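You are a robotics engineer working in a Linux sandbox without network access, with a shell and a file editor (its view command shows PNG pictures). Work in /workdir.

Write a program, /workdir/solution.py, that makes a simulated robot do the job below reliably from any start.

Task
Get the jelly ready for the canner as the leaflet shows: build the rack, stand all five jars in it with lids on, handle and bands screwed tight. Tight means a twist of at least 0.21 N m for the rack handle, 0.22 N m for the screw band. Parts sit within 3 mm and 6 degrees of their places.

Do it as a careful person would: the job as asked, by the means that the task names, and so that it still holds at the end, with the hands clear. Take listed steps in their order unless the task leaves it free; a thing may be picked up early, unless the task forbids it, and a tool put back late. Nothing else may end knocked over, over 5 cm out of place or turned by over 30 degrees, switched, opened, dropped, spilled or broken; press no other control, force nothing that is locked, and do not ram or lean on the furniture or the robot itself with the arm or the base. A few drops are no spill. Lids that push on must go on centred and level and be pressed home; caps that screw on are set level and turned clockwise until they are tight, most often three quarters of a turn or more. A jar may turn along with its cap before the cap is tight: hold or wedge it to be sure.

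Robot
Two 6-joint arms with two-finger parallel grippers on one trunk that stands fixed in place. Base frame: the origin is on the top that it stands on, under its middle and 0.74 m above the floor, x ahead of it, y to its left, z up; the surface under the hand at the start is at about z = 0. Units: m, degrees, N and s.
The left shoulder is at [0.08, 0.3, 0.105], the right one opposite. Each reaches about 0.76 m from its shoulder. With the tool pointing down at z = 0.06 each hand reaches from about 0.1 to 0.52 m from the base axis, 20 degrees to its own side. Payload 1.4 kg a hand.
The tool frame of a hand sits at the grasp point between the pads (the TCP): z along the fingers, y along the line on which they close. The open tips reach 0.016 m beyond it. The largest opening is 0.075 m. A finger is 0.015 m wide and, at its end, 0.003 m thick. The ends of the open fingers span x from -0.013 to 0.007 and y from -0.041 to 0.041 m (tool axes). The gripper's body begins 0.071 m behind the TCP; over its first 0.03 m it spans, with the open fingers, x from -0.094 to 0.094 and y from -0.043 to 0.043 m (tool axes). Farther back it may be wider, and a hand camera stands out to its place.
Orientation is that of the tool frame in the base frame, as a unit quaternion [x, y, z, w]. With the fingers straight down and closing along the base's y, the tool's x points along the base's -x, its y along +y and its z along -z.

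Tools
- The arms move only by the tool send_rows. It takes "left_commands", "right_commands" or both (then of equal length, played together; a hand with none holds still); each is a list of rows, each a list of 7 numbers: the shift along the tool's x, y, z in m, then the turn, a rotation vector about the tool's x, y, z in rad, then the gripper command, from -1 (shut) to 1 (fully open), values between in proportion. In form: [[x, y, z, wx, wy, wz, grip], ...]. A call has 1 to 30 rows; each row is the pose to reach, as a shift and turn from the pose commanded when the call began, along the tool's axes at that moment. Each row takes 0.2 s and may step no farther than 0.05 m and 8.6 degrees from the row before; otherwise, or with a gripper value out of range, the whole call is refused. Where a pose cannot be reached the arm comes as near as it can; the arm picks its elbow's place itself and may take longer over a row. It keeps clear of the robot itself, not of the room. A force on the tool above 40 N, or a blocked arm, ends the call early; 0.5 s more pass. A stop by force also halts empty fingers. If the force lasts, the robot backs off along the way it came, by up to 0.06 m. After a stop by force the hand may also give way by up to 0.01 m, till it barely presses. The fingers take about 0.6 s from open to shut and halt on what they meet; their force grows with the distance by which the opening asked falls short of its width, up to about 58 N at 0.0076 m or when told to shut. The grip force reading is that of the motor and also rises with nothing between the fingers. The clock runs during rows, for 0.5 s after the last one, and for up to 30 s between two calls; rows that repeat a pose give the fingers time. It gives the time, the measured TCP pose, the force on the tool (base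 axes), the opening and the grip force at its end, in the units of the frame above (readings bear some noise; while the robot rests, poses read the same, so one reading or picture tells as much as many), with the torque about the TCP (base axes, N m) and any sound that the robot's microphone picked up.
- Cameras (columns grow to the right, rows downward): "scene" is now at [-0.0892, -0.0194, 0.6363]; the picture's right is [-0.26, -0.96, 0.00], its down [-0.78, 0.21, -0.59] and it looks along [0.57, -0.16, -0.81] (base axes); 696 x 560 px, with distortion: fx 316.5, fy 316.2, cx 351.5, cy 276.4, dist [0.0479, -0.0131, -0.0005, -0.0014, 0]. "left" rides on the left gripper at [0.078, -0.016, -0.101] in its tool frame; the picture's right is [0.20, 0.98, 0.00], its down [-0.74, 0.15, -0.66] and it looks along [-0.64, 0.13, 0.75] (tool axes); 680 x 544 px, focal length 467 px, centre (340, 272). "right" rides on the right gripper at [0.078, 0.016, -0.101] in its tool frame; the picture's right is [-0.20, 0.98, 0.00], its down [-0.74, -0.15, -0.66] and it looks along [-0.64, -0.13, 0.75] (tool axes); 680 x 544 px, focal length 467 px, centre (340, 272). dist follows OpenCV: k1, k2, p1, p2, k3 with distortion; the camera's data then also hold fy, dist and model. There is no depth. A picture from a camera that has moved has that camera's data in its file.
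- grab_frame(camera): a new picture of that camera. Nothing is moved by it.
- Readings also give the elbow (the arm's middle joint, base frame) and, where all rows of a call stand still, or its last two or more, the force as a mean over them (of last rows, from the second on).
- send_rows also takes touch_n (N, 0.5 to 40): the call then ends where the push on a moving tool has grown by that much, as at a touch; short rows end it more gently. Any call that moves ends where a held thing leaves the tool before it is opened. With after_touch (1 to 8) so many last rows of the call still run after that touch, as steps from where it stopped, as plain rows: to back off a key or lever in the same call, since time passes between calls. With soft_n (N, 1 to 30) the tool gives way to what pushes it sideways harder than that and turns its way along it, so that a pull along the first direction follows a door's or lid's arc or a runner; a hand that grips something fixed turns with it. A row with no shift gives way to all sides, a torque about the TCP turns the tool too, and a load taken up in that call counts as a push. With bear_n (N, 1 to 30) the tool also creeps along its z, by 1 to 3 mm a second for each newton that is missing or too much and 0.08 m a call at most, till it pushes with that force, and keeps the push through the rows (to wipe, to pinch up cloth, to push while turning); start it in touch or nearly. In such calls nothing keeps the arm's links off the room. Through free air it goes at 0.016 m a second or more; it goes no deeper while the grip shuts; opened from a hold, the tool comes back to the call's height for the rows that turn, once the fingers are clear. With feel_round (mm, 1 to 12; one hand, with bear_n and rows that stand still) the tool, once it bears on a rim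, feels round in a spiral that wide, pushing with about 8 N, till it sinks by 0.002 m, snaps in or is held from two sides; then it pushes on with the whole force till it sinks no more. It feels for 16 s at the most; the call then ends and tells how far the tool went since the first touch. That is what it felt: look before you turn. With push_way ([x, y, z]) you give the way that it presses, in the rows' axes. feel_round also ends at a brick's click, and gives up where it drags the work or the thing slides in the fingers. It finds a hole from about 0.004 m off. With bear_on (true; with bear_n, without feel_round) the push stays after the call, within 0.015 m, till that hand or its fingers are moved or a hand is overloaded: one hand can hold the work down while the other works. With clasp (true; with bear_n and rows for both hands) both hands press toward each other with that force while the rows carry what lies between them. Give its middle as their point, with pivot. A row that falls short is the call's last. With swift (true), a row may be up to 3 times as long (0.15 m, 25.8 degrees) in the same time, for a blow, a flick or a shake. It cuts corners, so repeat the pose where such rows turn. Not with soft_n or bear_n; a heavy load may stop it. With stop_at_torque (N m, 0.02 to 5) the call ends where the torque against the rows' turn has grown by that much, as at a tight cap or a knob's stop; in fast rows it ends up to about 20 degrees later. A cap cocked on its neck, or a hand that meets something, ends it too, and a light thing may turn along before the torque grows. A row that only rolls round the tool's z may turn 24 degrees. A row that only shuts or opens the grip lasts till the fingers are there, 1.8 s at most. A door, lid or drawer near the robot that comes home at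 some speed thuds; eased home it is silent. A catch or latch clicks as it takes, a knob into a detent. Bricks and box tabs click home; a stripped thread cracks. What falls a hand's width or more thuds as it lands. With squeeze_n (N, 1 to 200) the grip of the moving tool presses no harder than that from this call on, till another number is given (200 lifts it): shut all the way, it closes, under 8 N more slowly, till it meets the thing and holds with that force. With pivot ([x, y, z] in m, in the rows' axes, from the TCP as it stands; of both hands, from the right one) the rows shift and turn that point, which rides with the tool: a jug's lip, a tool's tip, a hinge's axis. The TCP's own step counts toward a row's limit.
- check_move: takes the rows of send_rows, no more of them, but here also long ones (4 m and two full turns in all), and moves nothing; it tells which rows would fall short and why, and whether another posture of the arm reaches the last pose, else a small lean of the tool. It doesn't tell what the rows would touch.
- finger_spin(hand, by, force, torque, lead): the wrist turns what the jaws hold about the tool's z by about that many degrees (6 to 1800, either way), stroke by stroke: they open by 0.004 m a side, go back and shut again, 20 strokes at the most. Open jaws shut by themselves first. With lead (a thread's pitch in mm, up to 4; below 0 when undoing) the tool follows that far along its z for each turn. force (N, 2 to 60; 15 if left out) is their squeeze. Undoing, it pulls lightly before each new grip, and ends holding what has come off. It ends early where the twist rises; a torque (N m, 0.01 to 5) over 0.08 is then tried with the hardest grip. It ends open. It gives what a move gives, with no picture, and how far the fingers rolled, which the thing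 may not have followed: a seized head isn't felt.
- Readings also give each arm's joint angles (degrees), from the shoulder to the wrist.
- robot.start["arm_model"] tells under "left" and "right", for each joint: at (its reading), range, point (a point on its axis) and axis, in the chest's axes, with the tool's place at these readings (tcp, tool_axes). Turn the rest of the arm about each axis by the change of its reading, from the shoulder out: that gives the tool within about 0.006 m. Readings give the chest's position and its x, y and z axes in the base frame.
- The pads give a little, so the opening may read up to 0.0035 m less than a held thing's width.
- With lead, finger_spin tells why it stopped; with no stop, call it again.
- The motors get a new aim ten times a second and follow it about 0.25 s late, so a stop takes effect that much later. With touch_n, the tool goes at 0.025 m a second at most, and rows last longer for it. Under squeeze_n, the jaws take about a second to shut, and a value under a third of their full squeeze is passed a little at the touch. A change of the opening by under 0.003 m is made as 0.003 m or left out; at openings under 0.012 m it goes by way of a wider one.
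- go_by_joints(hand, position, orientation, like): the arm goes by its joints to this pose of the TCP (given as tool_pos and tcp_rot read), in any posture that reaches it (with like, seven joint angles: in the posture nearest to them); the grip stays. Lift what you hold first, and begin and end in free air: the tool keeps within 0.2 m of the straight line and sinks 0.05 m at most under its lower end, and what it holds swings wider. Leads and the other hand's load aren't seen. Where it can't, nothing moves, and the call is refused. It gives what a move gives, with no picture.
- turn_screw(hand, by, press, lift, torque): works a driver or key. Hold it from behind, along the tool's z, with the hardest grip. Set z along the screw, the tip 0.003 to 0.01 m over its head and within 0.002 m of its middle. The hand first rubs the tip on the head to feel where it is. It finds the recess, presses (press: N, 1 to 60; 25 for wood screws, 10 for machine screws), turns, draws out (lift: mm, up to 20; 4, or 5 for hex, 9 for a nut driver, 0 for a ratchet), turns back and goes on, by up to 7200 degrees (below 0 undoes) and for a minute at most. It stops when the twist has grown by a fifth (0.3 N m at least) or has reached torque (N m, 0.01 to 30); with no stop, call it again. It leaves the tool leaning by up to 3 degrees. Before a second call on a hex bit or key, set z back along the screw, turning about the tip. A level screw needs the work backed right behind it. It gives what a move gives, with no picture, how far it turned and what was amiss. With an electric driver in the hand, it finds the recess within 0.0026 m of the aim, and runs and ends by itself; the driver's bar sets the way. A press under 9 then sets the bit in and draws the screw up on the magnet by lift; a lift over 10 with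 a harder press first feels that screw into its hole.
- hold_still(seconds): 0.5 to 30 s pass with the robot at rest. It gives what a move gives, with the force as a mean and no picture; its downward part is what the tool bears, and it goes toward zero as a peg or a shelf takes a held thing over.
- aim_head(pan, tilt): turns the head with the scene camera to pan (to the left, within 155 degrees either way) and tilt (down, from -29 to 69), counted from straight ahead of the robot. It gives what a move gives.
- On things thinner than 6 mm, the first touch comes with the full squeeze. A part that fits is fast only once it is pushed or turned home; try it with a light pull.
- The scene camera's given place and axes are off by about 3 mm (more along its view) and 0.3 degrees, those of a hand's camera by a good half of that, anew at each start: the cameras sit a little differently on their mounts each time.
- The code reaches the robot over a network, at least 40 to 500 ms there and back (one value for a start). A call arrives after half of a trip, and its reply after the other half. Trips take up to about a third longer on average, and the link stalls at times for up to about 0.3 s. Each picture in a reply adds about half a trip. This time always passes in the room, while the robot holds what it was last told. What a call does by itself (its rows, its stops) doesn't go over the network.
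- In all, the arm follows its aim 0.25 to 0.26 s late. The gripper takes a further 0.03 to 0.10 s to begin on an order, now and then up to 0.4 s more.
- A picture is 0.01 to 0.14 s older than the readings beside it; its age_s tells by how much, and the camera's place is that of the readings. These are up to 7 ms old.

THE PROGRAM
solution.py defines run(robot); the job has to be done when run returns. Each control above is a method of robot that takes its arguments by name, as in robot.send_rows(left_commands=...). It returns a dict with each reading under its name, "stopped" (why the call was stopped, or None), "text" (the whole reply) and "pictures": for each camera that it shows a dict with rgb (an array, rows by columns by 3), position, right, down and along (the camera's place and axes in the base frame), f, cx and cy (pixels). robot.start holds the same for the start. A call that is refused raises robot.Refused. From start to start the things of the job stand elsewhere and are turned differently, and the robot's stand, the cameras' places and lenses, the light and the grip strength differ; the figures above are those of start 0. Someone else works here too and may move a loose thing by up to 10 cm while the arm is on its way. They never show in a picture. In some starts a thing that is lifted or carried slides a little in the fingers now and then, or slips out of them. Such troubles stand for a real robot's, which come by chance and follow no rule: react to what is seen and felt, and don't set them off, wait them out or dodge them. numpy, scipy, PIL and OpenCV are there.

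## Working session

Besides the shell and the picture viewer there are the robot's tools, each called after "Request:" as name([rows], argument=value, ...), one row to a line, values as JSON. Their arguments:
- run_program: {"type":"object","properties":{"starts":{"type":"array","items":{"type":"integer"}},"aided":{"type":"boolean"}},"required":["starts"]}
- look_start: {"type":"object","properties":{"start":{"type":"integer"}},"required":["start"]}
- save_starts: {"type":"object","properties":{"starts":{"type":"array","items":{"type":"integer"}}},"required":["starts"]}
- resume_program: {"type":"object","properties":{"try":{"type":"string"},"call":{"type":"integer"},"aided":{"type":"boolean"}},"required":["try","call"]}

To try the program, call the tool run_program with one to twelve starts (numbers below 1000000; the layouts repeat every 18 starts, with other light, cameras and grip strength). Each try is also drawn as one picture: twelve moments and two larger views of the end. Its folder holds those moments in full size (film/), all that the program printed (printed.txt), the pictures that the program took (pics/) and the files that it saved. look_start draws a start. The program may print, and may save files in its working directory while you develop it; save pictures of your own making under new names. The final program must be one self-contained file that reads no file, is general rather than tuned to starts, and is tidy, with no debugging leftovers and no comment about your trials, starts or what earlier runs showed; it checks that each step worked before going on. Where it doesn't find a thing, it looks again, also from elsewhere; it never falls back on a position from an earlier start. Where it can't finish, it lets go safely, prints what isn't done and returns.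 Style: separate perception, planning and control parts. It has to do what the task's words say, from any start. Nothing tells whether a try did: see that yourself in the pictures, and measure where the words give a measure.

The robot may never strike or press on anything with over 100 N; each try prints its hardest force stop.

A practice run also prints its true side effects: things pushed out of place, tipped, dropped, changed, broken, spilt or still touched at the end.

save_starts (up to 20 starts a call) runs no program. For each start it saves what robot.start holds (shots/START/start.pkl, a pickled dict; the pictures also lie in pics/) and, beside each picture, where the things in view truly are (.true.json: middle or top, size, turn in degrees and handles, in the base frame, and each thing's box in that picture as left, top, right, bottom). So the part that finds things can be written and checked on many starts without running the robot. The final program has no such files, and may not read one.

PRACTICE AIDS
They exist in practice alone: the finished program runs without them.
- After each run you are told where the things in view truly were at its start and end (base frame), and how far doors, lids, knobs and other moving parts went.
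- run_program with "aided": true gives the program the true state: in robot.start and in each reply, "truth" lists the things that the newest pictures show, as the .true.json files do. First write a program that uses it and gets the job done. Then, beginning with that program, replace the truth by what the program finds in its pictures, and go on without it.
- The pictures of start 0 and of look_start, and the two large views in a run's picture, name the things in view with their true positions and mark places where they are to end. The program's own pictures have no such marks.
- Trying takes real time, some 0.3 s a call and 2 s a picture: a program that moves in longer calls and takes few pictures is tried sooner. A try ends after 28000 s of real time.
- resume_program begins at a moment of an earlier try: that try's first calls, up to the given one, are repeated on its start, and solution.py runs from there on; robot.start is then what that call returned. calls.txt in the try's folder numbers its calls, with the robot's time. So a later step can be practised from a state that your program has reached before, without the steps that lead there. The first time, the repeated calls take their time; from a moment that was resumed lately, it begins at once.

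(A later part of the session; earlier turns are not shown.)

```bash
cd /workdir; cat dev/src/31_plan.py
```

```text
# ---------------------------------------------------------------------------
# Planning: grasps, and the hops by which a part gets to its place
# ---------------------------------------------------------------------------

CROWDING_COSTS = (0, 0.7, 2.5, 7)
HOP_COST = 3.0
APPROACH, HOVER, TURNING_PLAY, DRAG_OPENING = 0.06, 0.016, 0.01, 0.013
BAND_TILT, TWIST, FIRST_TURN = np.radians([10, 33, 70])
END_FOR_END = pose(rot((0, np.pi, 0)), 0.026 * UP)    # the spacer is the same either way up


@dataclass
class Spot:
    """A pose for a part: its place in the rack if that has a number, else somewhere outside it."""

    frame: np.ndarray
    place: int = None
    cost: float = 0.0
    empty: bool = True    # the part is yet to be lowered onto it
    above: float = 0.0    # how far that pose lies over the one in which the part comes to rest


@dataclass
class Hop:
    """One arm takes a part, which lies at `frame`, and brings it to a spot."""

    part: Part
    frame: np.ndarray
    side: str
    grip: Grip
    lean: float
    tool: np.ndarray
    spot: Spot
    cost: float


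def grasp(grip, lean, phase=0):
    """The tool's pose in the frame of a part that it holds."""
    return backed(tool_pose(grip.height * UP, np.radians(phase), np.radians(lean)), grip.depth)


def turned(tool, frame, angle):
    """The tool's pose after the part at `frame` has been turned about its axis."""
    return frame @ pose(rot(UP * angle)) @ inverse(frame) @ tool


def tipped(tool, centre, angle):
    """The tool's pose when it leans farther by turning about a point."""
    return pose(rot(-angle * tool[:3, 1]), centre) @ shifted(tool, -centre)


def lifted(frame, tool):
    """The tool's pose after it has lifted a part from where it stood or lay."""
    return backed(tool, 0, 0.025) if abs(frame[2, 2]) > 0.7 else backed(tool, 0.02, 0.012)


def picking_poses(frame, tool):
    return [backed(tool, 0, 0.004), backed(tool, APPROACH), backed(tool, APPROACH / 2), lifted(frame, tool)]


def seating_poses(kind, frame, tool):
    poses = [backed(tool, 0, 0.002), backed(tool, 0, kind.entry - kind.seat + HOVER), backed(tool, 0.035)]
    if kind is HANDLE:
        poses += [backed(turned(tool, frame, -FIRST_TURN * part), 0, 0.005) for part in (0.35, 0.7, 1.05)]
    if kind is BAND:
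        poses.append(backed(tipped(tool, frame[:3, 3], BAND_TILT), 0, 0.01))
    return poses


def strain(q, tool):
    """How awkward a posture is."""
    spare = np.minimum(q - JOINT_LOW, JOINT_HIGH - q)
    return 0.25 * q[5] ** 2 + 0.6 * q[4] ** 2 + 3 * tool[2, 1] ** 2 + 5 * np.sum(np.maximum(0.25 - spare, 0))


def stance(model, kind, grip, spot, hold, room):
    """The cost and the tool pose of the best way round to hold a part so at a spot."""
    mover, options, best = Mover(model, grip.opening, looking=True), [], (np.inf, None)
    for k in range(kind.folds):
        tool = spot.frame @ pose(rot(UP * 2 * np.pi * k / kind.folds)) @ hold
        if abs(tool[2, 1]) < 0.52 and (q := model.joints(tool, 0.07)) is not None:
            if not spot.empty or shoulder_lever(model.side, q, spot.frame[:3, 3]) > 0.12:
                options.append((strain(q, tool), k, tool))
    for cost, _, tool in sorted(options):
        worst = 0
        for passed in picking_poses(spot.frame, tool) if spot.place is None else seating_poses(kind, spot.frame, tool):
            if worst >= len(CROWDING_COSTS) or cost + CROWDING_COSTS[worst] >= best[0]:
                break
            worst = max(worst, mover.crowding(passed, room, 0.04)[0])
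        if worst < len(CROWDING_COSTS) and cost + CROWDING_COSTS[worst] < best[0]:
            best = cost + CROWDING_COSTS[worst], tool
    return best


def parked(side):
    """A pose in which an arm hides nothing of the work from the head."""
    return forward(side, np.radians([112 * np.sign(BASES[side][1]), 10, -15, -15, 0, 0]))


def first_reached(model, tools):
    """Yields the first of these poses that the arm can take with ease, if there is one."""
    for tool in tools:
        if (q := model.joints(tool, 0.05)) is not None and leeway(model.side, q - model.offset) > 0.018:
            yield tool
            return


def lookouts(model):
    """Poses from which a hand's camera sees the table, first of all what the arm's base hides from the head."""
    base, outward = BASES[model.side], np.sign(BASES[model.side][1])
    for radius, height, turn, lean in ((0.125, 0.11, 0.55, -0.17), (0.22, 0.15, 0, -0.05), (0.3, 0.19, 0, 0.3)):
        for swing in np.radians([55, 5, -45]) * outward:
            yaw = swing + turn * outward
            tools = (tool_pose(base + (radius + more) * heading(swing) + height * UP, yaw, lean + more)
                     for more in np.arange(0, 0.1, 0.01))
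            yield from first_reached(model, tools)


def plate_lookouts(model, middle):
    """Unlike postures in which a hand's camera sees the plate."""
    toward, far = bearing(middle - BASES[model.side]), distance(middle, BASES[model.side])
    for turn, back, height, lean in ((0, 0.14, 0.17, 10), (-55, 0.08, 0.16, 12), (-30, 0.04, 0.15, 25),
                                     (0, 0.18, 0.21, 25), (30, 0.04, 0.15, 25), (55, 0.08, 0.16, 12),
                                     (0, 0.08, 0.14, 5)):
        yaw = toward + np.radians(turn) * min(1, 0.3 / far) ** 1.5
        tools = (pose(rot(np.radians(lean + 40 * more) * heading(toward - np.pi / 2)) @ tool_pose(0, yaw)[:3, :3],
                      middle - (back + more) * heading(yaw) + height * UP) for more in np.arange(0, 0.3, 0.01))
        yield from first_reached(model, tools)


class Planner:
    def __init__(self, world, models, shunned):
        self.world, self.models, self.shunned = world, models, shunned

    def seat_room(self, kind, place):
        """The room without what belongs in this place."""
        return Room(self.world.columns(skip=place) if kind.count > 1 else self.world.columns(kind))

    def free_points(self, room, radius, count):
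        """Level spots near the rack that have free space of this radius and more round them."""
        world, sides = self.world, [mat[1, 3] for mat in self.world.mats]
        points = np.array([(x, y, 0) for x in np.arange(0.13, world.leaflet[0, 3] - 0.05, 0.015)
                           for y in np.arange(min(sides) - 0.1, max(sides) + 0.1, 0.015)])
        from_rack = np.hypot(*(points - world.rack[:3, 3])[:, :2].T)
        spare = np.minimum(room.clearance(points, MAT_TOP), from_rack - PLATE_RADIUS) - radius
        chosen = []
        for k in np.argsort(from_rack - 2 * np.minimum(spare, 0.05)):
            if (len(chosen) < count and spare[k] > 0.02 and abs(world.inside_mat(points[k])) > min(radius, 0.045) + 0.02
                    and all(distance(points[k], other) > 0.065 for other in chosen)):
                chosen.append(points[k] + world.ground(points[k]) * UP)
        return chosen

    def rests(self, part, room):
        """Spots where a part may be set down on its way. A lid is best taken up again from a puck."""
        kind = part.kind
        if kind is LID:
            spots = [Spot(pose(place=puck * (1, 1, 0) + (PUCK_TOP + 0.002) * UP)) for puck in self.world.pucks
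                     if all(distance(puck, other.middle) > 0.045 for other in self.world.loose if other is not part)]
            points = self.free_points(room, 0.022, 12)
            return spots + [Spot(shifted(rest, point), cost=6) for point in points for rest in LID.falls]
        spots = [Spot(pose(place=point), cost=2 * (kind is HANDLE))
                 for point in self.free_points(room, kind.hull[0][0], 14)]
        if kind in (SPACER, HANDLE) or kind.falls and kind in self.world.upset:
            half, radius = kind.hull[-1][2] / 2, max(map(first, kind.hull))
            spots += [Spot(shifted(rest, point), cost=1 + 4 * bool(kind.falls))
                      for point in self.free_points(room, max(half, radius) + 0.01, 5)
                      for rest in lying(half, radius, range(0, 360, 45))]
        lost = [ghost for ghost in self.world.ghosts + self.world.pardoned if ghost.kind is kind]
        return [replace(spot, cost=spot.cost + 3 * Part(kind, spot.frame).near(lost, 0.03)) for spot in spots]

    def nearest_rest(self, side, cargo, grip):
        """The best spot for setting down what a hand holds, from a little height if the hand is in the way, or None."""
        room, hold = Room(self.world.columns()), inverse(cargo.frame)
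        rests = self.rests(cargo, room)
        for above in (0, 0.008, 0.02):
            spots = [replace(spot, frame=shifted(spot.frame, above * UP), above=above) for spot in rests]
            costs = [stance(self.models[side], cargo.kind, grip, spot, hold, room)[0] + spot.cost for spot in spots]
            if min(costs, default=np.inf) < np.inf:
                return spots[np.argmin(costs)]
        return None

    def holds(self, kind, spot, room):
        """For each arm and grasp, the cost and the tool pose of holding a part at this spot."""
        found, grips = {}, [grip for grip in kind.grips if not grip.rescue or kind in self.world.upset]
        for side, grip in itertools.product(SIDES, grips if spot.place is None else grips[:1]):
            if distance(spot.frame[:3, 3], BASES[side]) > 0.72:
                continue
            for lean, phase in itertools.product(grip.leans, range(0, 360 // kind.folds, 12)):
                hold = grasp(grip, lean, phase)
                if (kind.shape.contains(apply(hold, hand_points(side, grip.width + 0.003))).any()
                        or spot.place is not None and not kind.seat_leans[0] <= lean <= kind.seat_leans[1]):
                    continue
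                cost, tool = stance(self.models[side], kind, grip, spot, hold, room)
                if tool is not None:
                    slant = np.arccos(min(-tool[2, 2], 1)) if spot.place is None else kind.fussy * np.radians(lean)
                    cost += spot.cost + slant ** 2 + self.shunned[kind, side, lean]
                    found[side, grip, lean, phase] = cost, tool
        return found

    def next_hop(self, kind, places):
        """The first hop of the cheapest way to get one of the loose parts of a kind into one of these places."""
        parts = self.world.lying_about(kind)
        rooms = {part: Room(self.world.columns(part)) for part in parts}
        picks = [(part, frame, self.holds(kind, Spot(frame, empty=False), rooms[part])) for part in parts
                 for frame in [part.frame] + [part.frame @ END_FOR_END] * (kind is SPACER)]
        picks, onward = [pick for pick in picks if pick[2] and (kind is not LID or pick[1][2, 2] > 0)], {}
        picks = [pick for pick in picks if self.world.in_rack(pick[0].middle)] or picks
        for place in places:
            spot = Spot(self.world.rack @ self.world.seat(kind, place), place)
            self.merge(onward, spot, self.holds(kind, spot, self.seat_room(kind, place)), 0)
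        best = self.cheapest(picks, onward)
        if not picks or best and best.cost < 2 * HOP_COST:
            return best
        part = min(picks, key=lambda pick: min(map(first, pick[2].values())))[0]
        rests = [(spot, self.holds(kind, spot, rooms[part])) for spot in self.rests(part, rooms[part])]
        for _ in range(3):
            before = dict(onward)
            for spot, holds in rests:
                rest = min((cost + before[key][0] for key, (cost, _) in holds.items() if key in before), default=np.inf)
                self.merge(onward, spot, holds, rest + HOP_COST)
        by_rests = self.cheapest([pick for pick in picks if pick[0] is part], onward)
        return min(filter(None, (best, by_rests)), key=lambda hop: hop.cost, default=None)

    @staticmethod
    def merge(onward, spot, holds, rest):
        """Notes this spot as the one to go to with each grasp for which it is the cheapest so far."""
        for key, (cost, _) in holds.items():
            if cost + rest < onward.get(key, (np.inf,))[0]:
                onward[key] = cost + rest, spot

    @staticmethod
    def cheapest(picks, onward):
        hops = [Hop(part, frame, *key[:3], tool, onward[key][1], cost + onward[key][0])
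                for part, frame, holds in picks for key, (cost, tool) in holds.items() if key in onward]
        return min(hops, key=lambda hop: hop.cost, default=None)

    def turning(self, kind, place, frame):
        """The arm, lean, tool pose and angle for the longest clockwise strokes on a part in the rack, or None."""
        room, grip, options, step = self.seat_room(kind, place), kind.grips[0], [], np.pi / 18
        for side, lean in itertools.product(SIDES, LEANS):
            mover, looker = (Mover(self.models[side], grip.width + TURNING_PLAY, None, looking) for looking in (0, 1))
            tools = [turned(frame @ grasp(grip, lean), frame, -k * step) for k in range(36)]
            crowding = np.array([mover.crowding(tool, room, 0.07)[0] for tool in tools])
            for start, tool in enumerate(tools):
                at_start = max(looker.crowding(backed(tool, back), room, 0.07)[0] for back in (0.01, 0.025))
                for count in range(3, 19 if kind is HANDLE else 10):
                    if (worst := max(at_start, np.roll(crowding, -start)[:count + 1].max())) >= len(CROWDING_COSTS):
                        break
                    middle = tools[(start + count // 2) % 36]
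                    cost = (25 / count + CROWDING_COSTS[int(worst)] + 2 * np.radians(lean) ** 2
                            + strain(mover.model.joints(middle), middle) + 3 * self.shunned[kind, place, side, lean])
                    options.append((cost, side, lean, tool, count * step))
        return min(options, key=first)[1:] if options else None

    def lifts(self, place):
        """The arms, leans and tool poses that can take a sealed jar out of its ring, the best first."""
        spot = Spot(self.world.rack @ self.world.placed[SEALED_JAR, place], place)
        holds = self.holds(SEALED_JAR, spot, self.seat_room(SEALED_JAR, place))
        return [(side, lean, tool) for (side, _, lean, _), (_, tool) in sorted(holds.items(), key=lambda h: h[1][0])]

    def meeting(self, side, held, room):
        """Where one hand can twist a jar's band while the other holds its glass.

        Returns the first one's pose and the other's in the jar's frame, or None."""
        other, width = opposite(side), SEALED_JAR.grips[0].width + TURNING_PLAY
        twister, bare = Mover(self.models[side], width, Part(SEALED_JAR, held)), Mover(self.models[side], width)
        holder, best = Mover(self.models[other], FULL_OPENING), (0.012, None)
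        for z, tilt, x, y in itertools.product((0.08, 0.11, 0.14), (35, 50), (0.2, 0.16, 0.24, 0.28),
                                               (0.06, 0.12, 0, -0.06)):
            foot = np.array([x, np.sign(BASES[side][1]) * y, z])
            toward = bearing(foot - BASES[other])
            jar = pose(rot(np.radians(tilt) * heading(toward + np.pi / 2)), foot)
            for lean in (85, 70):
                hold = jar @ grasp(GLASS_GRIP, lean + tilt, np.degrees(toward))
                crowding, q = holder.crowding(hold, room, 0.15)
                if crowding or holder.crowding(backed(hold, APPROACH), room, 0.1)[0]:
                    continue
                body = cKDTree(holder.body(hold, q))
                for spin in np.radians(range(0, 360, 20)):
                    tools = [turned(jar @ inverse(held), jar, spin - angle) for angle in (0, TWIST / 2, TWIST)]
                    states = [twister.crowding(tool, room, 0.1) for tool in tools]
                    if not any(crowding for crowding, _ in states):
                        arms = np.vstack([bare.body(tool, q) for tool, (_, q) in zip(tools, states)])
                        between = min(body.query(arms, distance_upper_bound=0.04)[0].min(), 0.04)
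                        best = max(best, (between, (tools[0], inverse(tools[0] @ held) @ hold)), key=first)
            if best[0] > 0.026:
                break
        return best[1]

    def best_pick(self, part):
        """The arm, grip and tool pose that are best for taking a part up, wherever it goes then, or None."""
        holds = self.holds(part.kind, Spot(part.frame, empty=False), Room(self.world.columns(part)))
        options = [(cost, side, grip, tool) for (side, grip, *_), (cost, tool) in holds.items()]
        return min(options, key=first)[1:] if options else None

    def passing(self, side, lid):
        """Where a hand can hold out its lid so that the other, which faces it, grips it crosswise.

        Returns the first one's pose and the other's in the lid's frame, or None."""
        giver, taker = Mover(self.models[side], FULL_OPENING, lid), Mover(self.models[opposite(side)], FULL_OPENING)
        room, hold, options = Room(self.world.columns()), inverse(lid.frame), []
        for x, z, yaw, spin, half in itertools.product((0.22, 0.28, 0.34), (0.2, 0.27), (65, 90, 115),
                                                       range(0, 360, 30), (0, 180)):
            turn = Rotation.from_euler('ZYZ', (-np.sign(BASES[side][1]) * yaw, 90, spin), degrees=True).as_matrix()
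            frame, other = pose(turn, (x, 0, z)), grasp(PASSING_GRIP, 0, np.degrees(bearing(hold[:3, 1])) + half)
            poses = [(mover, backed(frame @ tool, back)) for mover, tool in ((giver, hold), (taker, other))
                     for back in (0, APPROACH)]
            states = [(*mover.crowding(tool, room, 0.1), tool) for mover, tool in poses]
            if not any(map(first, states)):
                options.append((sum(strain(q, tool) for _, q, tool in states), frame @ hold, other))
        return min(options, key=first)[1:] if options else None

    def drag(self, lid):
        """The arm, the pose with its fingertips on a lid and the shift that draws that into the open, or None."""
        world, options = self.world, []
        rings = [(middle, 0.031, JAR.entry) for middle in apply(world.rack @ world.placed[DIVIDER, 0], RINGS)]
        room = Room(world.columns(lid, DIVIDER) + rings)
        shifts = np.vstack([ring(24)[0] * length for length in (0.05, 0.07)])
        ways = lid.middle + np.linspace(0, 1, 9)[:, None, None] * shifts
        free = np.minimum(room.clearance(ways, world.ground(lid.middle)), 0.045)
        gains = (free.mean(0) - free[0]) * (free.min(0) > np.minimum(free[0], 0.022) - 0.003)
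        for k, side, lean, edge in itertools.product(np.argsort(-gains)[:4], SIDES, range(-45, 46, 15), (0.007, 0.014)):
            mover = Mover(self.models[side], DRAG_OPENING)
            for yaw in np.radians(range(0, 360, 20)) if gains[k] > 0.004 else ():
                tool = backed(tool_pose(lid.middle + edge * unit(shifts[k]), yaw, np.radians(lean)), FINGERTIP[2])
                passed = [backed(tool, APPROACH), backed(tool, 0, 0.008), backed(shifted(tool, shifts[k]), 0, 0.008)]
                states = [mover.crowding(end, room, 0.05) for end in passed]
                if (worst := max(map(first, states))) < len(CROWDING_COSTS):
                    cost = CROWDING_COSTS[worst] + strain(states[1][1], tool) + np.radians(lean) ** 2
                    options.append((cost + 100 * (edge - gains[k]), side, tool, shifts[k]))
        return min(options, key=first)[1:] if options else None
```

```bash
cd /workdir; cat dev/src/41_hand.py
```

```text
# ---------------------------------------------------------------------------
# Control: what a hand can do with a part
# ---------------------------------------------------------------------------

HARDEST_GRIP = 60
HANDLE_TWIST, BAND_TWIST = 0.3, 0.43    # N m as felt, well over what counts as tight

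# How a part is offered to its place, try by try: tipped by so many degrees, nearer to the camera and aside in mm.
PLAIN_OFFERS = ((0, 0, 0), (0, 0, 0), (0, 0.8, 0), (0, -0.8, 0), (0, 0, 0.8), (0, 0, -0.8), (0, 1.5, 0), (0, -1.5, 0))
OFFERS = {LID: ((0, 0, 0), (0, 0, 1.2), (0, 0, -1.2), (0, 0, 0)),
          BAND: ((6, 0.7, 0), (0, 0, 0), (10, 1, 0), (6, 1.2, 0), (0, 0.5, 0), (6, 0.3, 0), (0, -0.5, 0), (10, 0.4, 0),
                 (6, 0.7, 0.6), (6, 0.7, -0.6), (6, -0.2, 0), (10, 1.6, 0))}


class Hand(Arm):
    def __init__(self, link, side, world):
        super().__init__(link, side)
        self.world = world
        self.cargo, self.grip = None, None    # the part that it holds, in tool axes, and how

    @property
    def foot(self):
        return self.cargo.frame[:3, 3]

    @property
    def carried(self):
        return self.tool @ self.cargo.frame

    @property
    def ahead(self):
        """The level direction that leads away from the camera."""
        return unit(np.cross(self.tool[:3, 1], UP))

    @property
    def lean(self):
        """The angle in degrees that the hand makes with its cargo's axis."""
        return np.degrees(np.arctan2(-self.cargo.frame[0, 2], -self.cargo.frame[2, 2]))

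    @property
    def mover(self):
        return Mover(self.model, self.grip.width if self.cargo else self.opening, self.cargo)

    def holds(self, grip):
        return abs(self.width + 0.001 - grip.width) < 0.0035

    # Getting about

    def go(self, tool, room=None):
        """Goes to a pose by a free route."""
        corners = self.mover.route(self.tool, tool, room or Room(self.world.columns()))
        if corners is None:
            raise Setback(f'the {self.side} arm finds no free way')
        note('go', legs=[round(100 * span(a, b)) for a, b in zip(corners, corners[1:])], to=tool)  #dev
        for a, b in zip(corners, corners[1:]):
            self.drive(a, b, span(a, b) / (0.032 if self.cargo else 0.042))
            if np.abs(self.q - b).max() > 0.04:
                note('ASTRAY', by=np.degrees(self.q - b))  #dev
                self.reset_aim()
                self.drive(self.q, b, 2)

    def park(self):
        if travel(self.tool, parked(self.side)) > 0.08:
            self.go(parked(self.side))

    def retreat(self, far=0.035):
        """Draws the fingers back along their length, as far as the arm can."""
        for tool in (backed(self.tool, far * share) for share in (1, 0.7, 0.4)):
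            if self.model.joints(tool, 0) is not None:
                return self.move(tool)

    # Taking up and setting down

    def close_on(self, part, grip, tool, squeeze):
        """Goes the last of the way and grips. Returns the part's pose in tool axes."""
        for _ in range(2):
            self.move(tool, 0.01)
            if np.linalg.norm(gap(self.tool, tool)[:3]) < 0.002:
                break
        if travel(self.tool, tool) > 0.015:
            raise Setback(f"the hand doesn't get to the {part.kind.name}")
        before = self.tool  #dev
        with suppress(Setback):
            self.shut(squeeze)
        note('shut', width=self.width * 1e3, miss=gap(tool, before), moved=gap(before, self.tool))  #dev
        if not self.holds(grip):
            raise Setback(f'the fingers missed the {part.kind.name}')
        held = inverse(self.tool) @ part.frame
        return shifted(held, -apply(held, grip.height * UP) * (0, 1, 0))

    def seize(self, part, grip, tool):
        """Makes a part its cargo. A lid has to lie at the very tips, or they would land on the jar before it does."""
        flat = part.kind is LID and part.frame[2, 3] < self.world.ground(part.middle) + 0.006
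        held = self.close_on(part, grip, backed(tool, 0, -0.0035 * flat), grip.squeeze)
        if part.kind is LID and not flat and (too_deep := grip.depth - held[2, 3]) > 0.0016:
            self.open(grip.width + 0.008)
            held = self.close_on(part, grip, backed(tool, too_deep / 3), grip.squeeze)
        self.cargo, self.grip, self.load = Part(part.kind, held), grip, part.kind.weight

    def take(self, part, grip, tool, backs=(APPROACH, APPROACH / 2)):
        """Comes up to a part, looking at it from these distances, and grips it."""
        self.opening = grip.opening
        self.go(backed(tool, backs[0]))
        for count in range(5):
            before, seen = part.frame, locate(self.look(), self.world, part, 0.008 if count else 0.02)
            if seen is None:
                self.world.lose(part)
                raise Setback(f'the {part.kind.name} is not where it was')
            part.frame, part.sure, tool = seen, True, seen @ inverse(before) @ tool
            if seen[:3, 2] @ before[:3, 2] < 0.85 or part.kind is LID and seen[2, 3] < before[2, 3] - 0.006:
                raise Setback(f'the {part.kind.name} lies otherwise than it seemed to')
            if count >= len(backs) - 1 and distance(*(apply(f, grip.height * UP) for f in (before, seen))) < 0.004:
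                break
            room = Room(self.world.columns(part))
            if part in self.world.loose and self.mover.crowding(backed(tool, 0, 0.004), room)[0] > 1:
                better = stance(self.model, part.kind, grip, Spot(seen, empty=False), inverse(seen) @ tool, room)[1]
                tool = tool if better is None else better
            self.go(backed(tool, backs[min(count + 1, len(backs) - 1)]))
        try:
            self.seize(part, grip, tool)
        except Setback:
            part.misses += 1
            if part.misses % 3 == 0:
                self.world.lose(part)
            raise
        self.world.take(part)

    def lift(self):
        """Raises the cargo from where it stood or lay, and clear of the stud or the rings if that was in the rack."""
        tool = lifted(self.carried, self.tool)
        if self.world.in_rack(self.carried[:3, 3]):
            lowest = hull_points(self.cargo.kind, self.carried)[:, 2].min()
            tool = backed(self.tool, 0, max(self.cargo.kind.entry + HOVER - lowest, 0.01))
        if self.model.joints(tool, -0.02) is None:
            self.rise_to(apply(tool, self.foot)[2])
        else:
            self.move(tool, 0.008)

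    def rise_to(self, height):
        self.move(self.model.tool(self.landing(self.q, self.foot, height)), 0.006)

    def see_cargo(self):
        """Looks how the cargo sits in the fingers. Returns the view with the cargo masked, or None if that's hidden."""
        view = self.look()
        if not self.holds(self.grip):
            raise Setback(f'the {self.cargo.kind.name} has slipped')
        hide_nearer(view, [part for part in self.world.racked() if part.kind is HANDLE], self.carried[:3, 3])
        if (held := locate_in_hand(view, self.tool, self.cargo, self.grip)) is None:
            return None
        self.cargo.frame = held
        hide_part(view, Part(self.cargo.kind, self.carried))
        return view

    def over(self, frame, height):
        """The tool's pose from which the shoulder alone would lower the cargo by this height into that pose."""
        q = self.model.joints(frame @ inverse(self.cargo.frame), 0)
        if q is None:
            raise Setback(f'the place for the {self.cargo.kind.name} is out of reach')
        return self.model.tool(self.landing(q, self.foot, frame[2, 3] + height))

    def facing(self, spot, room):
        """The pose that the cargo is to take at a spot: that way round which suits the arm."""
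        tool = stance(self.model, self.cargo.kind, self.grip, spot, inverse(self.cargo.frame), room)[1]
        if tool is None:
            raise Setback(f'no room to put the {self.cargo.kind.name} down')
        return tool @ self.cargo.frame

    def let_go(self):
        self.cargo, self.load = None, 0.0
        self.press(0)
        self.open(self.grip.opening)
        self.retreat()

    def set_down(self, spot):
        """Brings the cargo to a resting spot and lowers it till it stands."""
        kind, frame = self.cargo.kind, self.facing(spot, Room(self.world.columns()))
        self.go(self.over(frame, 0.025))
        self.see_cargo()
        self.move(self.over(frame, HOVER))
        self.lower(self.foot, frame[2, 3] - 0.008)
        note('set down', at=self.carried, truth=(kind, frame))  #dev
        self.world.loose.append(Part(kind, shifted(frame, -spot.above * UP), sure=not spot.above))
        self.let_go()

    def drag(self, lid, tool, shift):
        """Sets the fingertips on a lid that lies flat, and draws it along. It may lag behind."""
        self.opening = DRAG_OPENING
        self.go(backed(tool, APPROACH))
        self.move(backed(tool, 0, 0.012), 0.01)
        drop = self.lower(FINGERTIP, self.world.ground(lid.middle)) - self.world.ground(lid.middle + shift) - 0.005
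        note('on lid', tip=1e3 * apply(self.tool, FINGERTIP), force=self.force, truth=(LID, lid.frame))  #dev
        start, way = self.tool, shift - max(drop, 0) * UP
        self.pass_through([shifted(start, part * way) for part in np.linspace(0, 1, 16)], -3 * UP)
        lid.frame, lid.doubtful = shifted(lid.frame, shift / 2), True
        note('dragged', tip=1e3 * apply(self.tool, FINGERTIP), force=self.force)  #dev
        self.move(backed(self.tool, 0, 0.02))

    def abandon(self):
        """Lowers the cargo onto whatever is below it and lets go."""
        with suppress(Setback):
            self.lower(self.foot, -0.005, touch_n=6)
        self.world.drop(Part(self.cargo.kind, self.carried))
        self.let_go()

    # Putting into the rack

    def aim_at(self, place, spin):
        """Hovers with the cargo till it and its place show in line. Returns its entry pose and the last view."""
        world, kind = self.world, self.cargo.kind
        rise, hover = pose(place=(kind.entry - kind.seat) * UP), HOVER + 0.012 * (kind is BAND)
        entry = world.rack @ world.seat(kind, place) @ rise @ spin
        for count in range(5):
            tool = self.over(entry, hover)
            if travel(self.tool, tool) > 0.03:
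                self.go(tool)
            else:
                self.move(tool)
            if (view := self.see_cargo()) is None or (seat := locate_seat(view, world, kind, place)) is None:
                hover += 0.005
                continue
            entry = levelled(seat @ rise) @ spin
            miss = gap(self.model.tool(self.landing(self.q, self.foot, entry[2, 3])) @ self.cargo.frame, entry)
            note('aim', miss=miss)  #dev
            if count > 2 or np.linalg.norm(miss[:3]) < 0.0025 and np.linalg.norm(miss[3:]) < 0.03:
                return entry, view
        if view is not None:
            world.refuse(kind, place)
        raise Setback(f"the {kind.name} or its place doesn't show")

    def feel_down(self, entry, depth):
        """Lowers the cargo through its entry pose, by that depth at most. Returns how far it has gone in."""
        self.trim(self.foot, entry[:3, 3], self.cargo.kind.slack)
        sunk = entry[2, 3] - self.lower(self.foot, entry[2, 3] - depth)
        note('lowered', sunk=1e3 * sunk, off=1e3 * (self.carried - entry)[:2, 3], truth=(self.cargo.kind, entry))  #dev
        return sunk

    def slide_in(self, entry):
        """Lowers the cargo onto the stud or into its ring. Returns whether it went all the way."""
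        depth = self.cargo.kind.entry - self.cargo.kind.seat
        if self.feel_down(entry, 0.01) < 0.005:
            return False
        self.move(shifted(entry, -depth * UP) @ inverse(self.cargo.frame), 0.006)
        self.press(3)
        note('slid', above=1e3 * (self.carried[2, 3] - entry[2, 3] + depth))  #dev
        if self.carried[2, 3] < entry[2, 3] - depth + 0.0035:
            return True
        self.move(backed(entry @ inverse(self.cargo.frame), 0, 0.005), 0.006)
        return False

    def lay_on(self, entry):
        """Lowers the lid onto the jar's rim. Returns whether it lies there.

        If a fingertip beside it lands on the rim first, it falls the last bit and is then pinched into line."""
        if (sunk := self.feel_down(entry, 0.006)) < -0.0042:
            return False
        if sunk < 0.001:
            self.rise_to(self.carried[2, 3] + 0.0012)
            self.open(self.grip.width + 0.004)
            self.open(self.grip.opening)
            self.lower(self.foot, entry[2, 3] - 0.003)
            self.shut(self.grip.squeeze)
            note('pinched', w=1e3 * self.width, z=1e3 * (self.carried - entry)[2, 3], truth=(LID, entry))  #dev
        return True

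    def start_on(self, entry):
        """Sets the handle on the stud and gives it a first turn. Returns whether it stands on the thread."""
        for _ in range(3):
            self.feel_down(entry, 0.009)
            if (better := self.better_entry(entry)) is None:
                self.turn(entry, -FIRST_TURN, push=-5 * UP)
                self.press(1)
                return self.better_entry(entry) is None
            entry = better
            self.rise_to(self.carried[2, 3] + 0.012)
            self.move(self.over(entry, HOVER))
        return False

    def better_entry(self, entry):
        """The pose to try next if the handle has landed beside the middle of the stud, else None."""
        if (view := self.see_cargo()) is None or (rack := locate_rack(view, self.world)) is None:
            return None if distance(self.carried[:3, 3], entry[:3, 3]) < 0.00135 else entry
        stud, foot = apply(rack, STUD_TOP * UP), self.carried[:3, 3]
        sunk_in, on_top = (view.on_level(view.project(foot), stud[2] - depth) for depth in (0.0023, 0))
        note('on stud', foot=(foot - stud) * 1e3, sunk_in=(sunk_in - stud) * 1e3, truth=(HANDLE, entry))  #dev
        return None if distance(sunk_in, stud) < 0.0013 else pose(entry[:3, :3], stud + foot - on_top)

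    def tilt_on(self, entry):
        """Lowers the band over its lid, near side first if it is tipped. Returns whether it is on the thread."""
        tipped_over = np.hypot(*entry[:2, 2]) > 0.05
        if self.feel_down(entry, 0.005) > (-0.0015 if tipped_over else 0.0015):
            level = shifted(levelled(self.carried, entry[2, 3] - 0.0085), 0.0005 * tipped_over * self.ahead)
            self.pass_through([blend(self.tool, level @ inverse(self.cargo.frame), k / 6) for k in range(1, 7)])
        self.press(3)
        self.see_cargo()
        note('tilted on', foot=1e3 * (self.carried - entry)[:3, 3], truth=(BAND, entry))  #dev
        return self.carried[2, 3] < entry[2, 3] - 0.0037

    def jar_follows(self, place):
        """Raises the band a little. If its jar comes along, it stands that back and returns True."""
        low = self.carried[2, 3]
        self.rise_to(low + 0.016)
        if (view := self.see_cargo()) is None or not hangs_on(view, self.world, self.carried, place):
            return False
        self.lower(self.foot, low - 0.003)
        return True

    def offer(self, place, spin):
        """One try at getting the cargo into its place. Returns whether it is in; if not, it hovers over it again."""
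        kind = self.cargo.kind
        entry, view = self.aim_at(place, spin)
        if (beneath := {HANDLE: DIVIDER, BAND: LID}.get(kind)) and shows_amiss(view, self.world, beneath, place):
            self.rise_to(self.carried[2, 3] + 0.008)
            if (view := self.see_cargo()) is not None and shows_amiss(view, self.world, beneath, place):
                self.world.unseat(beneath, place)
                raise Setback(f"the {beneath.name} doesn't sit well")
        if {HANDLE: self.start_on, LID: self.lay_on, BAND: self.tilt_on}.get(kind, self.slide_in)(entry):
            return True
        if kind is BAND:
            return self.jar_follows(place)
        self.rise_to(self.carried[2, 3] + 0.012)
        return False

    def put_in(self, place, room):
        """Brings the cargo to its place in the rack and lets go once it sits there."""
        world, kind = self.world, self.cargo.kind
        seat = world.rack @ world.seat(kind, place)
        frame = self.facing(Spot(seat, place), room)
        across = unit((frame @ inverse(self.cargo.frame))[:3, 1] * (1, 1, 0))
        for tilt, nearer, aside in OFFERS.get(kind, PLAIN_OFFERS):
            shift = (aside * across - nearer * np.cross(across, UP)) / 1000
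            offered = pose(rot(-np.radians(tilt) * across) @ frame[:3, :3], frame[:3, 3] + shift)
            if self.offer(place, inverse(seat) @ offered):
                return self.leave_in(place)
            if not kind.seat_leans[0] - 5 < self.lean < kind.seat_leans[1] + 5:
                raise Setback(f'the {kind.name} has swivelled in the fingers')
        world.refuse(kind, place)
        raise Setback(f"the {kind.name} doesn't go into its place")

    def leave_in(self, place):
        self.world.put(self.cargo.kind, place)
        self.let_go()

    # Screwing

    def sight(self, part, place):
        """Looks where a part in the rack stands now. Returns whether it shows."""
        if (seen := locate_racked(self.look(), self.world, part.kind.shape, part.frame, place)) is not None:
            part.frame = pose(part.frame[:3, :3], seen[:3, 3])
        return seen is not None

    def stroke(self, part, hold, halts, push):
        """Grips a part in the rack and turns it clockwise, halting at these angles to feel the twist.

        Lets go and returns True as soon as that has been high twice; else it turns back for the next stroke."""
        grip, made, high = part.kind.grips[0], 0, 0
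        self.close_on(part, grip, part.frame @ hold, HARDEST_GRIP)
        start = self.tool
        for angle in halts:
            self.turn(part.frame, made - angle, turned(start, part.frame, -made), -push * UP)
            made, high = angle, (high + 1) * (self.twist_about(part.frame) > HANDLE_TWIST)
            note('stroke', deg=np.degrees(made), z=part.frame[2, 3] * 1e3, twist=self.twist_about(part.frame), force=self.force, truth=(part.kind, part.frame), truth2=('plate', part.frame))  #dev
            if high == 2:
                break
        self.press(0)
        self.open(grip.width + TURNING_PLAY)
        if high < 2:
            self.turn(part.frame, made, backed(turned(part.frame @ hold, part.frame, -made), 0.008))
        return high == 2

    def wring(self, holder):
        """Gives the band one stroke while the other hand holds the glass. Returns whether both feel it tight."""
        start, jar = self.tool, self.carried
        idle = np.array([hand.twist_about(jar) for hand in (self, holder)])
        with suppress(Setback):
            for angle in np.linspace(0, TWIST, 9)[1:]:
                self.pass_through([turned(start, jar, -angle)], 0 * UP)
                felt = np.abs([hand.twist_about(jar) for hand in (self, holder)] - idle)
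                note('wring', deg=np.degrees(angle), felt=felt, idle=idle, force=np.r_[self.force, holder.force], w=1e3 * np.array([self.width, holder.width]), truth=(BAND, jar), truth2=(JAR, jar))  #dev
                if felt.mean() > BAND_TWIST and felt.min() > BAND_TWIST / 2 or felt[0] > 2 * BAND_TWIST:
                    return True
        return False

    def grip_afresh(self, holder, jar, hold):
        """Lets the other hand bear the jar, turns back, and takes its band again with this pose in its frame."""
        self.press(0)
        self.load = 0.0
        self.open(self.grip.width + TURNING_PLAY)
        self.move(backed(jar.frame @ hold, 0.006))
        jar.frame = locate_carried(self.look(), holder, jar)
        self.seize(jar, self.grip, jar.frame @ hold)
```

```bash
cd /workdir; cat dev/src/40_arm.py; cat dev/inject.py
```

```text
# ---------------------------------------------------------------------------
# Control: one arm
# ---------------------------------------------------------------------------

FRICTION = np.radians([0.3, 0.75, 0.5, 0.45, 0.52, 0.48])    # how far a moving joint trails its aim
FLEX = np.radians([0, 0.03, 0.02, 0.45, 0.4, 0])              # bend beyond the motor, per N m
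BACKLASH = np.radians([0.18, 0.06, 0.04, 0.03, 0.1, 0.04])
STAND_TILT = np.array([0, -0.016, 0])
STIFFNESS = np.array([80, 80, 80, 40, 10, 10.0])             # N m a radian
MOST_LAG = 0.22    # a joint that ends farther from its aim has been held back


def eased(rows):
    """Shares of a way, one for each row, that slow down toward its end."""
    return np.sin(np.linspace(0, 0.45 * np.pi, int(1.4 * rows) + 3)[1:]) / np.sin(0.45 * np.pi)


class ArmModel:
    """What lies between an arm's readings and where its hand and camera truly are."""

    # The unknowns: offsets of the joints, the camera's seat, the links' flex, and the shift and tilt of the whole arm.
    SPREAD = np.r_[np.repeat([0.01, 0.04, 0.0004, 0.003], 3), 0.6, 1.5, 0.3, 0.6, np.full(3, 0.003), 0.005, 0.005]

    def __init__(self, side, mount, home, values=None):
        """At the joint readings `home`, those of the start, the tool is about where it is read to be."""
        self.side, self.home = side, home
        self.values = np.zeros(len(self.SPREAD)) if values is None else values
        self.offset = self.values[:6]
        self.mount = mount @ nudge(self.values[6:12])
        self.flex = FLEX * (1 + np.r_[0, self.values[12:16], 0])
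        tilt = pose(rot(np.r_[self.values[19:21], 0] + STAND_TILT))
        astray = forward(side, self.true_joints(home, 0), tilt) - forward(side, home)
        self.stand = shifted(tilt, self.values[16:19] - astray[:3, 3])

    def links(self, q):
        return link_frames(self.side, q, self.stand)

    def tool(self, q):
        return forward(self.side, q, self.stand)

    def true_joints(self, read, ways, torques=None):
        torques = gravity_torques(read) if torques is None else torques
        return read + self.offset + self.flex * torques - BACKLASH * ways

    def read_joints(self, true, ways=0):
        read = true - self.offset
        return read - self.flex * gravity_torques(read) + BACKLASH * ways

    def joints(self, tool, margin=0.02):
        """Joints for a true tool pose if the arm can get there, else None."""
        q = solve_joints(self.side, inverse(self.stand) @ tool)
        if q is None:
            return None
        read = q - self.offset
        return q if np.all((read > JOINT_LOW + margin) & (read < JOINT_HIGH - margin)) else None


class Setback(Exception):
    """A step has not gone as planned."""


class Link:
    """The line to the robot. It passes each reply on to both arms."""

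    def __init__(self, robot):
        self.robot, self.arms = robot, []

    def call(self, name, **arguments):
        """Uses one of the robot's controls and returns the reply."""
        try:
            reply = getattr(self.robot, name)(**arguments)
        except self.robot.Refused as refusal:
            raise Setback(f'refused: {refusal}') from refusal
        for arm in self.arms:
            arm.take_reading(reply)
        return reply

    def picture(self, camera):
        return self.robot.grab_frame(camera=camera)['pictures'][camera]


class Arm:
    """Moves one arm in true coordinates, leading each soft joint by what it trails."""

    def __init__(self, link, side):
        self.link, self.side = link, side
        self.opening, self.load = FULL_OPENING, 0.0
        self.wood = None    # how the table's colour looks to its camera
        self.ways, self.bias, self.friction = np.zeros(6), np.zeros(6), FRICTION.copy()
        self.take_reading(link.robot.start)
        self.aim = self.read.copy()
        self.model = ArmModel(side, camera_mount(side), self.read)
        link.arms.append(self)

    def take_reading(self, reply):
        side = self.side
        angles = np.array(reply[side + '_joint angles'], float)[[0, 1, 3, 4, 5, 6]] - (0, 0, 90, 90, 90, 0)
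        q = np.radians(angles) * ((-1, 1, 1, 1, -1, -1) if side == 'left' else 1)
        told = pose(Rotation.from_quat(reply[side + '_tcp_rot']).as_matrix(), reply[side + '_tool_pos'])
        weights = np.array([10, 10, 10, 1, 1, 1.0])
        system = np.vstack([jacobian(side, q) * weights[:, None], np.eye(6)])
        self.read = q + np.linalg.lstsq(system, np.r_[gap(forward(side, q), told) * weights, np.zeros(6)],
                                        rcond=None)[0]
        self.width = reply[side + '_gripper_width']
        self.force = np.array(reply[side + '_wrist_force'])
        self.torque = np.array(reply[side + '_torque'])

    @property
    def q(self):
        return self.model.true_joints(self.read, self.ways)

    @property
    def tool(self):
        return self.model.tool(self.q)

    def send(self, aims, **options):
        """Plays a list of joint aims."""
        tools, grip = [forward(self.side, self.aim)], float(np.clip(2 * self.opening / FULL_OPENING - 1, -1, 1))
        for aim in aims:
            start, end = tools[-1], forward(self.side, np.clip(aim, JOINT_LOW, JOINT_HIGH))
            step = gap(start, end)
            parts = int(max(np.linalg.norm(step[:3]) / 0.049, np.linalg.norm(step[3:]) / 0.147)) + 1
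            tools += [blend(start, end, (k + 1) / parts) for k in range(parts)]
        for k in range(0, len(tools) - 1, 30):
            steps = [inverse(tools[k]) @ tool for tool in tools[k + 1:k + 31]]
            rows = [[*step[:3, 3].tolist(), *rotvec(step[:3, :3]).tolist(), grip] for step in steps]
            reply = self.link.call('send_rows', **{self.side + '_commands': rows}, **options)
            if stopped := reply.get('stopped'):
                note('stopped', stopped, force=self.force, torque=self.torque, at=self.tool)  #dev
                for arm in self.link.arms:
                    arm.reset_aim()
                raise Setback(f'the {self.side} arm was stopped: {stopped}')
        self.aim = np.clip(aims[-1], JOINT_LOW, JOINT_HIGH)
        astray = np.abs(self.aim - self.read).max()
        if astray > 0.1: note('LAG', by=np.degrees(self.aim - self.read))  #dev
        if astray > MOST_LAG or 'hand out of reach' in reply['text']:
            self.reset_aim()
        if astray > MOST_LAG:
            raise Setback(f'the {self.side} arm has fallen short of its aim')

    def reset_aim(self):
        """Commands the present pose, or one near it, since a stopped call leaves the commanded one unknown."""
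        present = np.clip(self.read + self.bias, JOINT_LOW, JOINT_HIGH)
        for share in (0, 0.03, 0.08, 0):
            self.aim = present + share * (self.model.home - present)
            tool = forward(self.side, self.aim)
            with suppress(Setback):
                self.link.call('go_by_joints', hand=self.side, position=tool[:3, 3].tolist(),
                               orientation=Rotation.from_matrix(tool[:3, :3]).as_quat().tolist())
                return

    def follow(self, path, push=None):
        """Runs through true joint positions, one a row, pressing with the force `push`."""
        last, ways, aims = self.q, self.ways.copy(), []
        moved = np.zeros(6)
        for q in path:
            moving = np.abs(q - last) > 0.002
            moved = np.where(moving & (np.sign(q - last) != ways), 0, moved) + np.abs(q - last) * moving
            ways = np.where(moving, np.sign(q - last), ways)
            last = np.where(moving, q, last)
            aims.append(self.model.read_joints(q, ways) + self.sag(q, push) + self.friction * ways * (moved > 0))
        self.send(aims)
        self.ways = ways
        if push is None:
            surplus = (self.aim - self.read - self.sag(last) - self.friction * ways) * (moved > 0.03)
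            self.bias += 0.25 * np.clip(surplus, -0.006, 0.006)
            self.friction += 0.1 * np.clip(surplus, -0.006, 0.006) * ways

    def sag(self, q, push=None):
        """How far the aim has to lie beyond q to bear the load and to press."""
        force = self.load * UP + (0 if push is None else push)
        return self.bias + jacobian(self.side, q)[:3].T @ force / STIFFNESS

    def pass_through(self, tools, push=None):
        """Runs through true tool poses, one a row."""
        path = [self.model.joints(tool, -0.03) for tool in tools]
        if any(q is None for q in path):
            raise Setback(f"a pose is out of the {self.side} arm's reach")
        self.follow(path, push)

    def move(self, tool, step=0.02):
        """Goes straight to a true tool pose, easing into it."""
        start = self.tool
        way = gap(start, tool)
        rows = max(np.linalg.norm(way[:3]) / step, np.linalg.norm(way[3:]) / 0.14)
        self.pass_through([blend(start, tool, part) for part in eased(rows)])

    def drive(self, start, end, rows):
        """Runs straight from one joint position to another in about so many rows, easing into it."""
        self.follow(start + np.outer(eased(rows), end - start))

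    def turn(self, frame, angle, start=None, push=None):
        """Turns the tool about the axis of a frame, from where it is or from the pose given."""
        start = self.tool if start is None else start
        angles = np.linspace(0, angle, int(abs(angle) / 0.13) + 2)[1:]
        self.pass_through([turned(start, frame, part) for part in angles], push)

    def press(self, force):
        """Presses down with this force where it is; with none, it takes the strain off what it touches."""
        self.follow([self.q] * 2, push=-force * UP)

    def open(self, width):
        self.opening = width
        self.send([self.aim])

    def shut(self, squeeze):
        self.opening = 0.0
        self.send([self.aim], squeeze_n=squeeze)

    def landing(self, q, point, height):
        """These joints with the shoulder alone turned till a point of the tool is at that height."""
        q = q.copy()
        for _ in range(3):
            at = apply(self.model.tool(q), point)
            q[1] += (at[2] - height) / max(shoulder_lever(self.side, q, at), 0.08)
        return q

    def trim(self, point, goal, slack):
        """Makes small moves of the wrist till the shoulder alone would lower a point of the tool onto the goal.

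        Friction lets a joint stop anywhere near its aim, but always in the same place if it comes from one side."""
        lead = np.zeros(6)
        for attempt in range(9):
            q = self.landing(self.q, point, goal[2])
            landed, tolerance = apply(self.model.tool(q), point), slack + 0.00005 * attempt
            miss = (goal - landed)[:2]
            if np.linalg.norm(miss) < tolerance:
                break
            axes, points = joint_lines(self.model.links(q))
            levers = np.cross(axes, landed - points)[:, :2]
            for joints in ([5], [3, 5], [4, 5], [3, 4]):
                change = np.linalg.lstsq(levers[joints].T, miss, rcond=None)[0]
                if np.linalg.norm(levers[joints].T @ change - miss) < 0.7 * tolerance and np.abs(change).max() < 0.035:
                    break
            wanted, end = self.read[joints] + change, self.read + self.sag(self.q)
            end[joints] += change + 0.8 * self.friction[joints] + lead[joints]
            back = end.copy()
            back[joints] -= np.radians(2.2)
            self.send([back, back, (back + end) / 2, end])
            self.ways[joints] = 1
            lead[joints] += (wanted - self.read[joints]) / (attempt + 1.5)
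        note('trim', n=attempt, miss=miss * 1e3)  #dev

    def lower(self, point, height, **options):
        """Slowly lowers a point of the tool toward a height, by the shoulder alone. Returns how low it has got.

        The joints are so soft that a centimetre too far presses with a few newtons only."""
        q = self.q
        end = self.read + self.sag(q) + self.landing(q, point, height) - q + self.friction * (0, 1, 0, 0, 0, 0)
        rows = int(abs(apply(self.tool, point)[2] - height) / 0.002) + 2
        self.send(np.linspace(self.aim, end, rows)[1:], **options)
        self.ways[1] = 1
        return apply(self.tool, point)[2]

    def twist_about(self, frame):
        """The torque on the hand about a frame's axis."""
        return (self.torque + np.cross(self.tool[:3, 3] - frame[:3, 3], self.force)) @ frame[:3, 2]

    def look(self):
        view = View(self.link.picture(self.side), self.tool @ self.model.mount)
        hide_hand(view, self.tool, self.width)
        if self.wood is not None:
            view.wood = self.wood
        return view


_follow = Arm.follow
def follow(self, path, push=None):
    cargo = getattr(self, 'cargo', None)
    if cargo and push is None and all(arm.opening for arm in self.link.arms if arm is not self):
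        if not hasattr(Watch, 'due'):
            rng = np.random.default_rng(int(abs(self.world.rack[0, 3]) * 1e7))
            early = rng.choice(['jar', 'handle', 'divider', 'spacer'], p=[.5, .3, .1, .1]); late = rng.choice(['lid', 'band'], p=[.65, .35])
            rows = dict(jar=200, handle=50, divider=35, spacer=40, lid=200, band=170)
            Watch.due = {'sealed jar': rng.integers(0, 300), str(early): rng.integers(0, rows[early]), str(late): rng.integers(0, rows[late])}
            note('DUE', str(Watch.due))
        name = cargo.kind.name
        if name in Watch.due:
            for k, q in enumerate(path):
                at = self.model.tool(q) @ cargo.frame
                if hull_points(cargo.kind, at)[:, 2].min() > 0.028 and k > 0:
                    Watch.due[name] -= 1
                    if Watch.due[name] < 0:
                        del Watch.due[name]
                        _follow(self, list(path)[:k + 1])
                        note('INJECT', name, at=self.carried); self.open(min(self.grip.width + 0.022, FULL_OPENING)); self.shut(8)
                        raise Setback('injected drop')
    return _follow(self, path, push)
Arm.follow = follow
Watch.span, Watch.most = 4500, 18
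```

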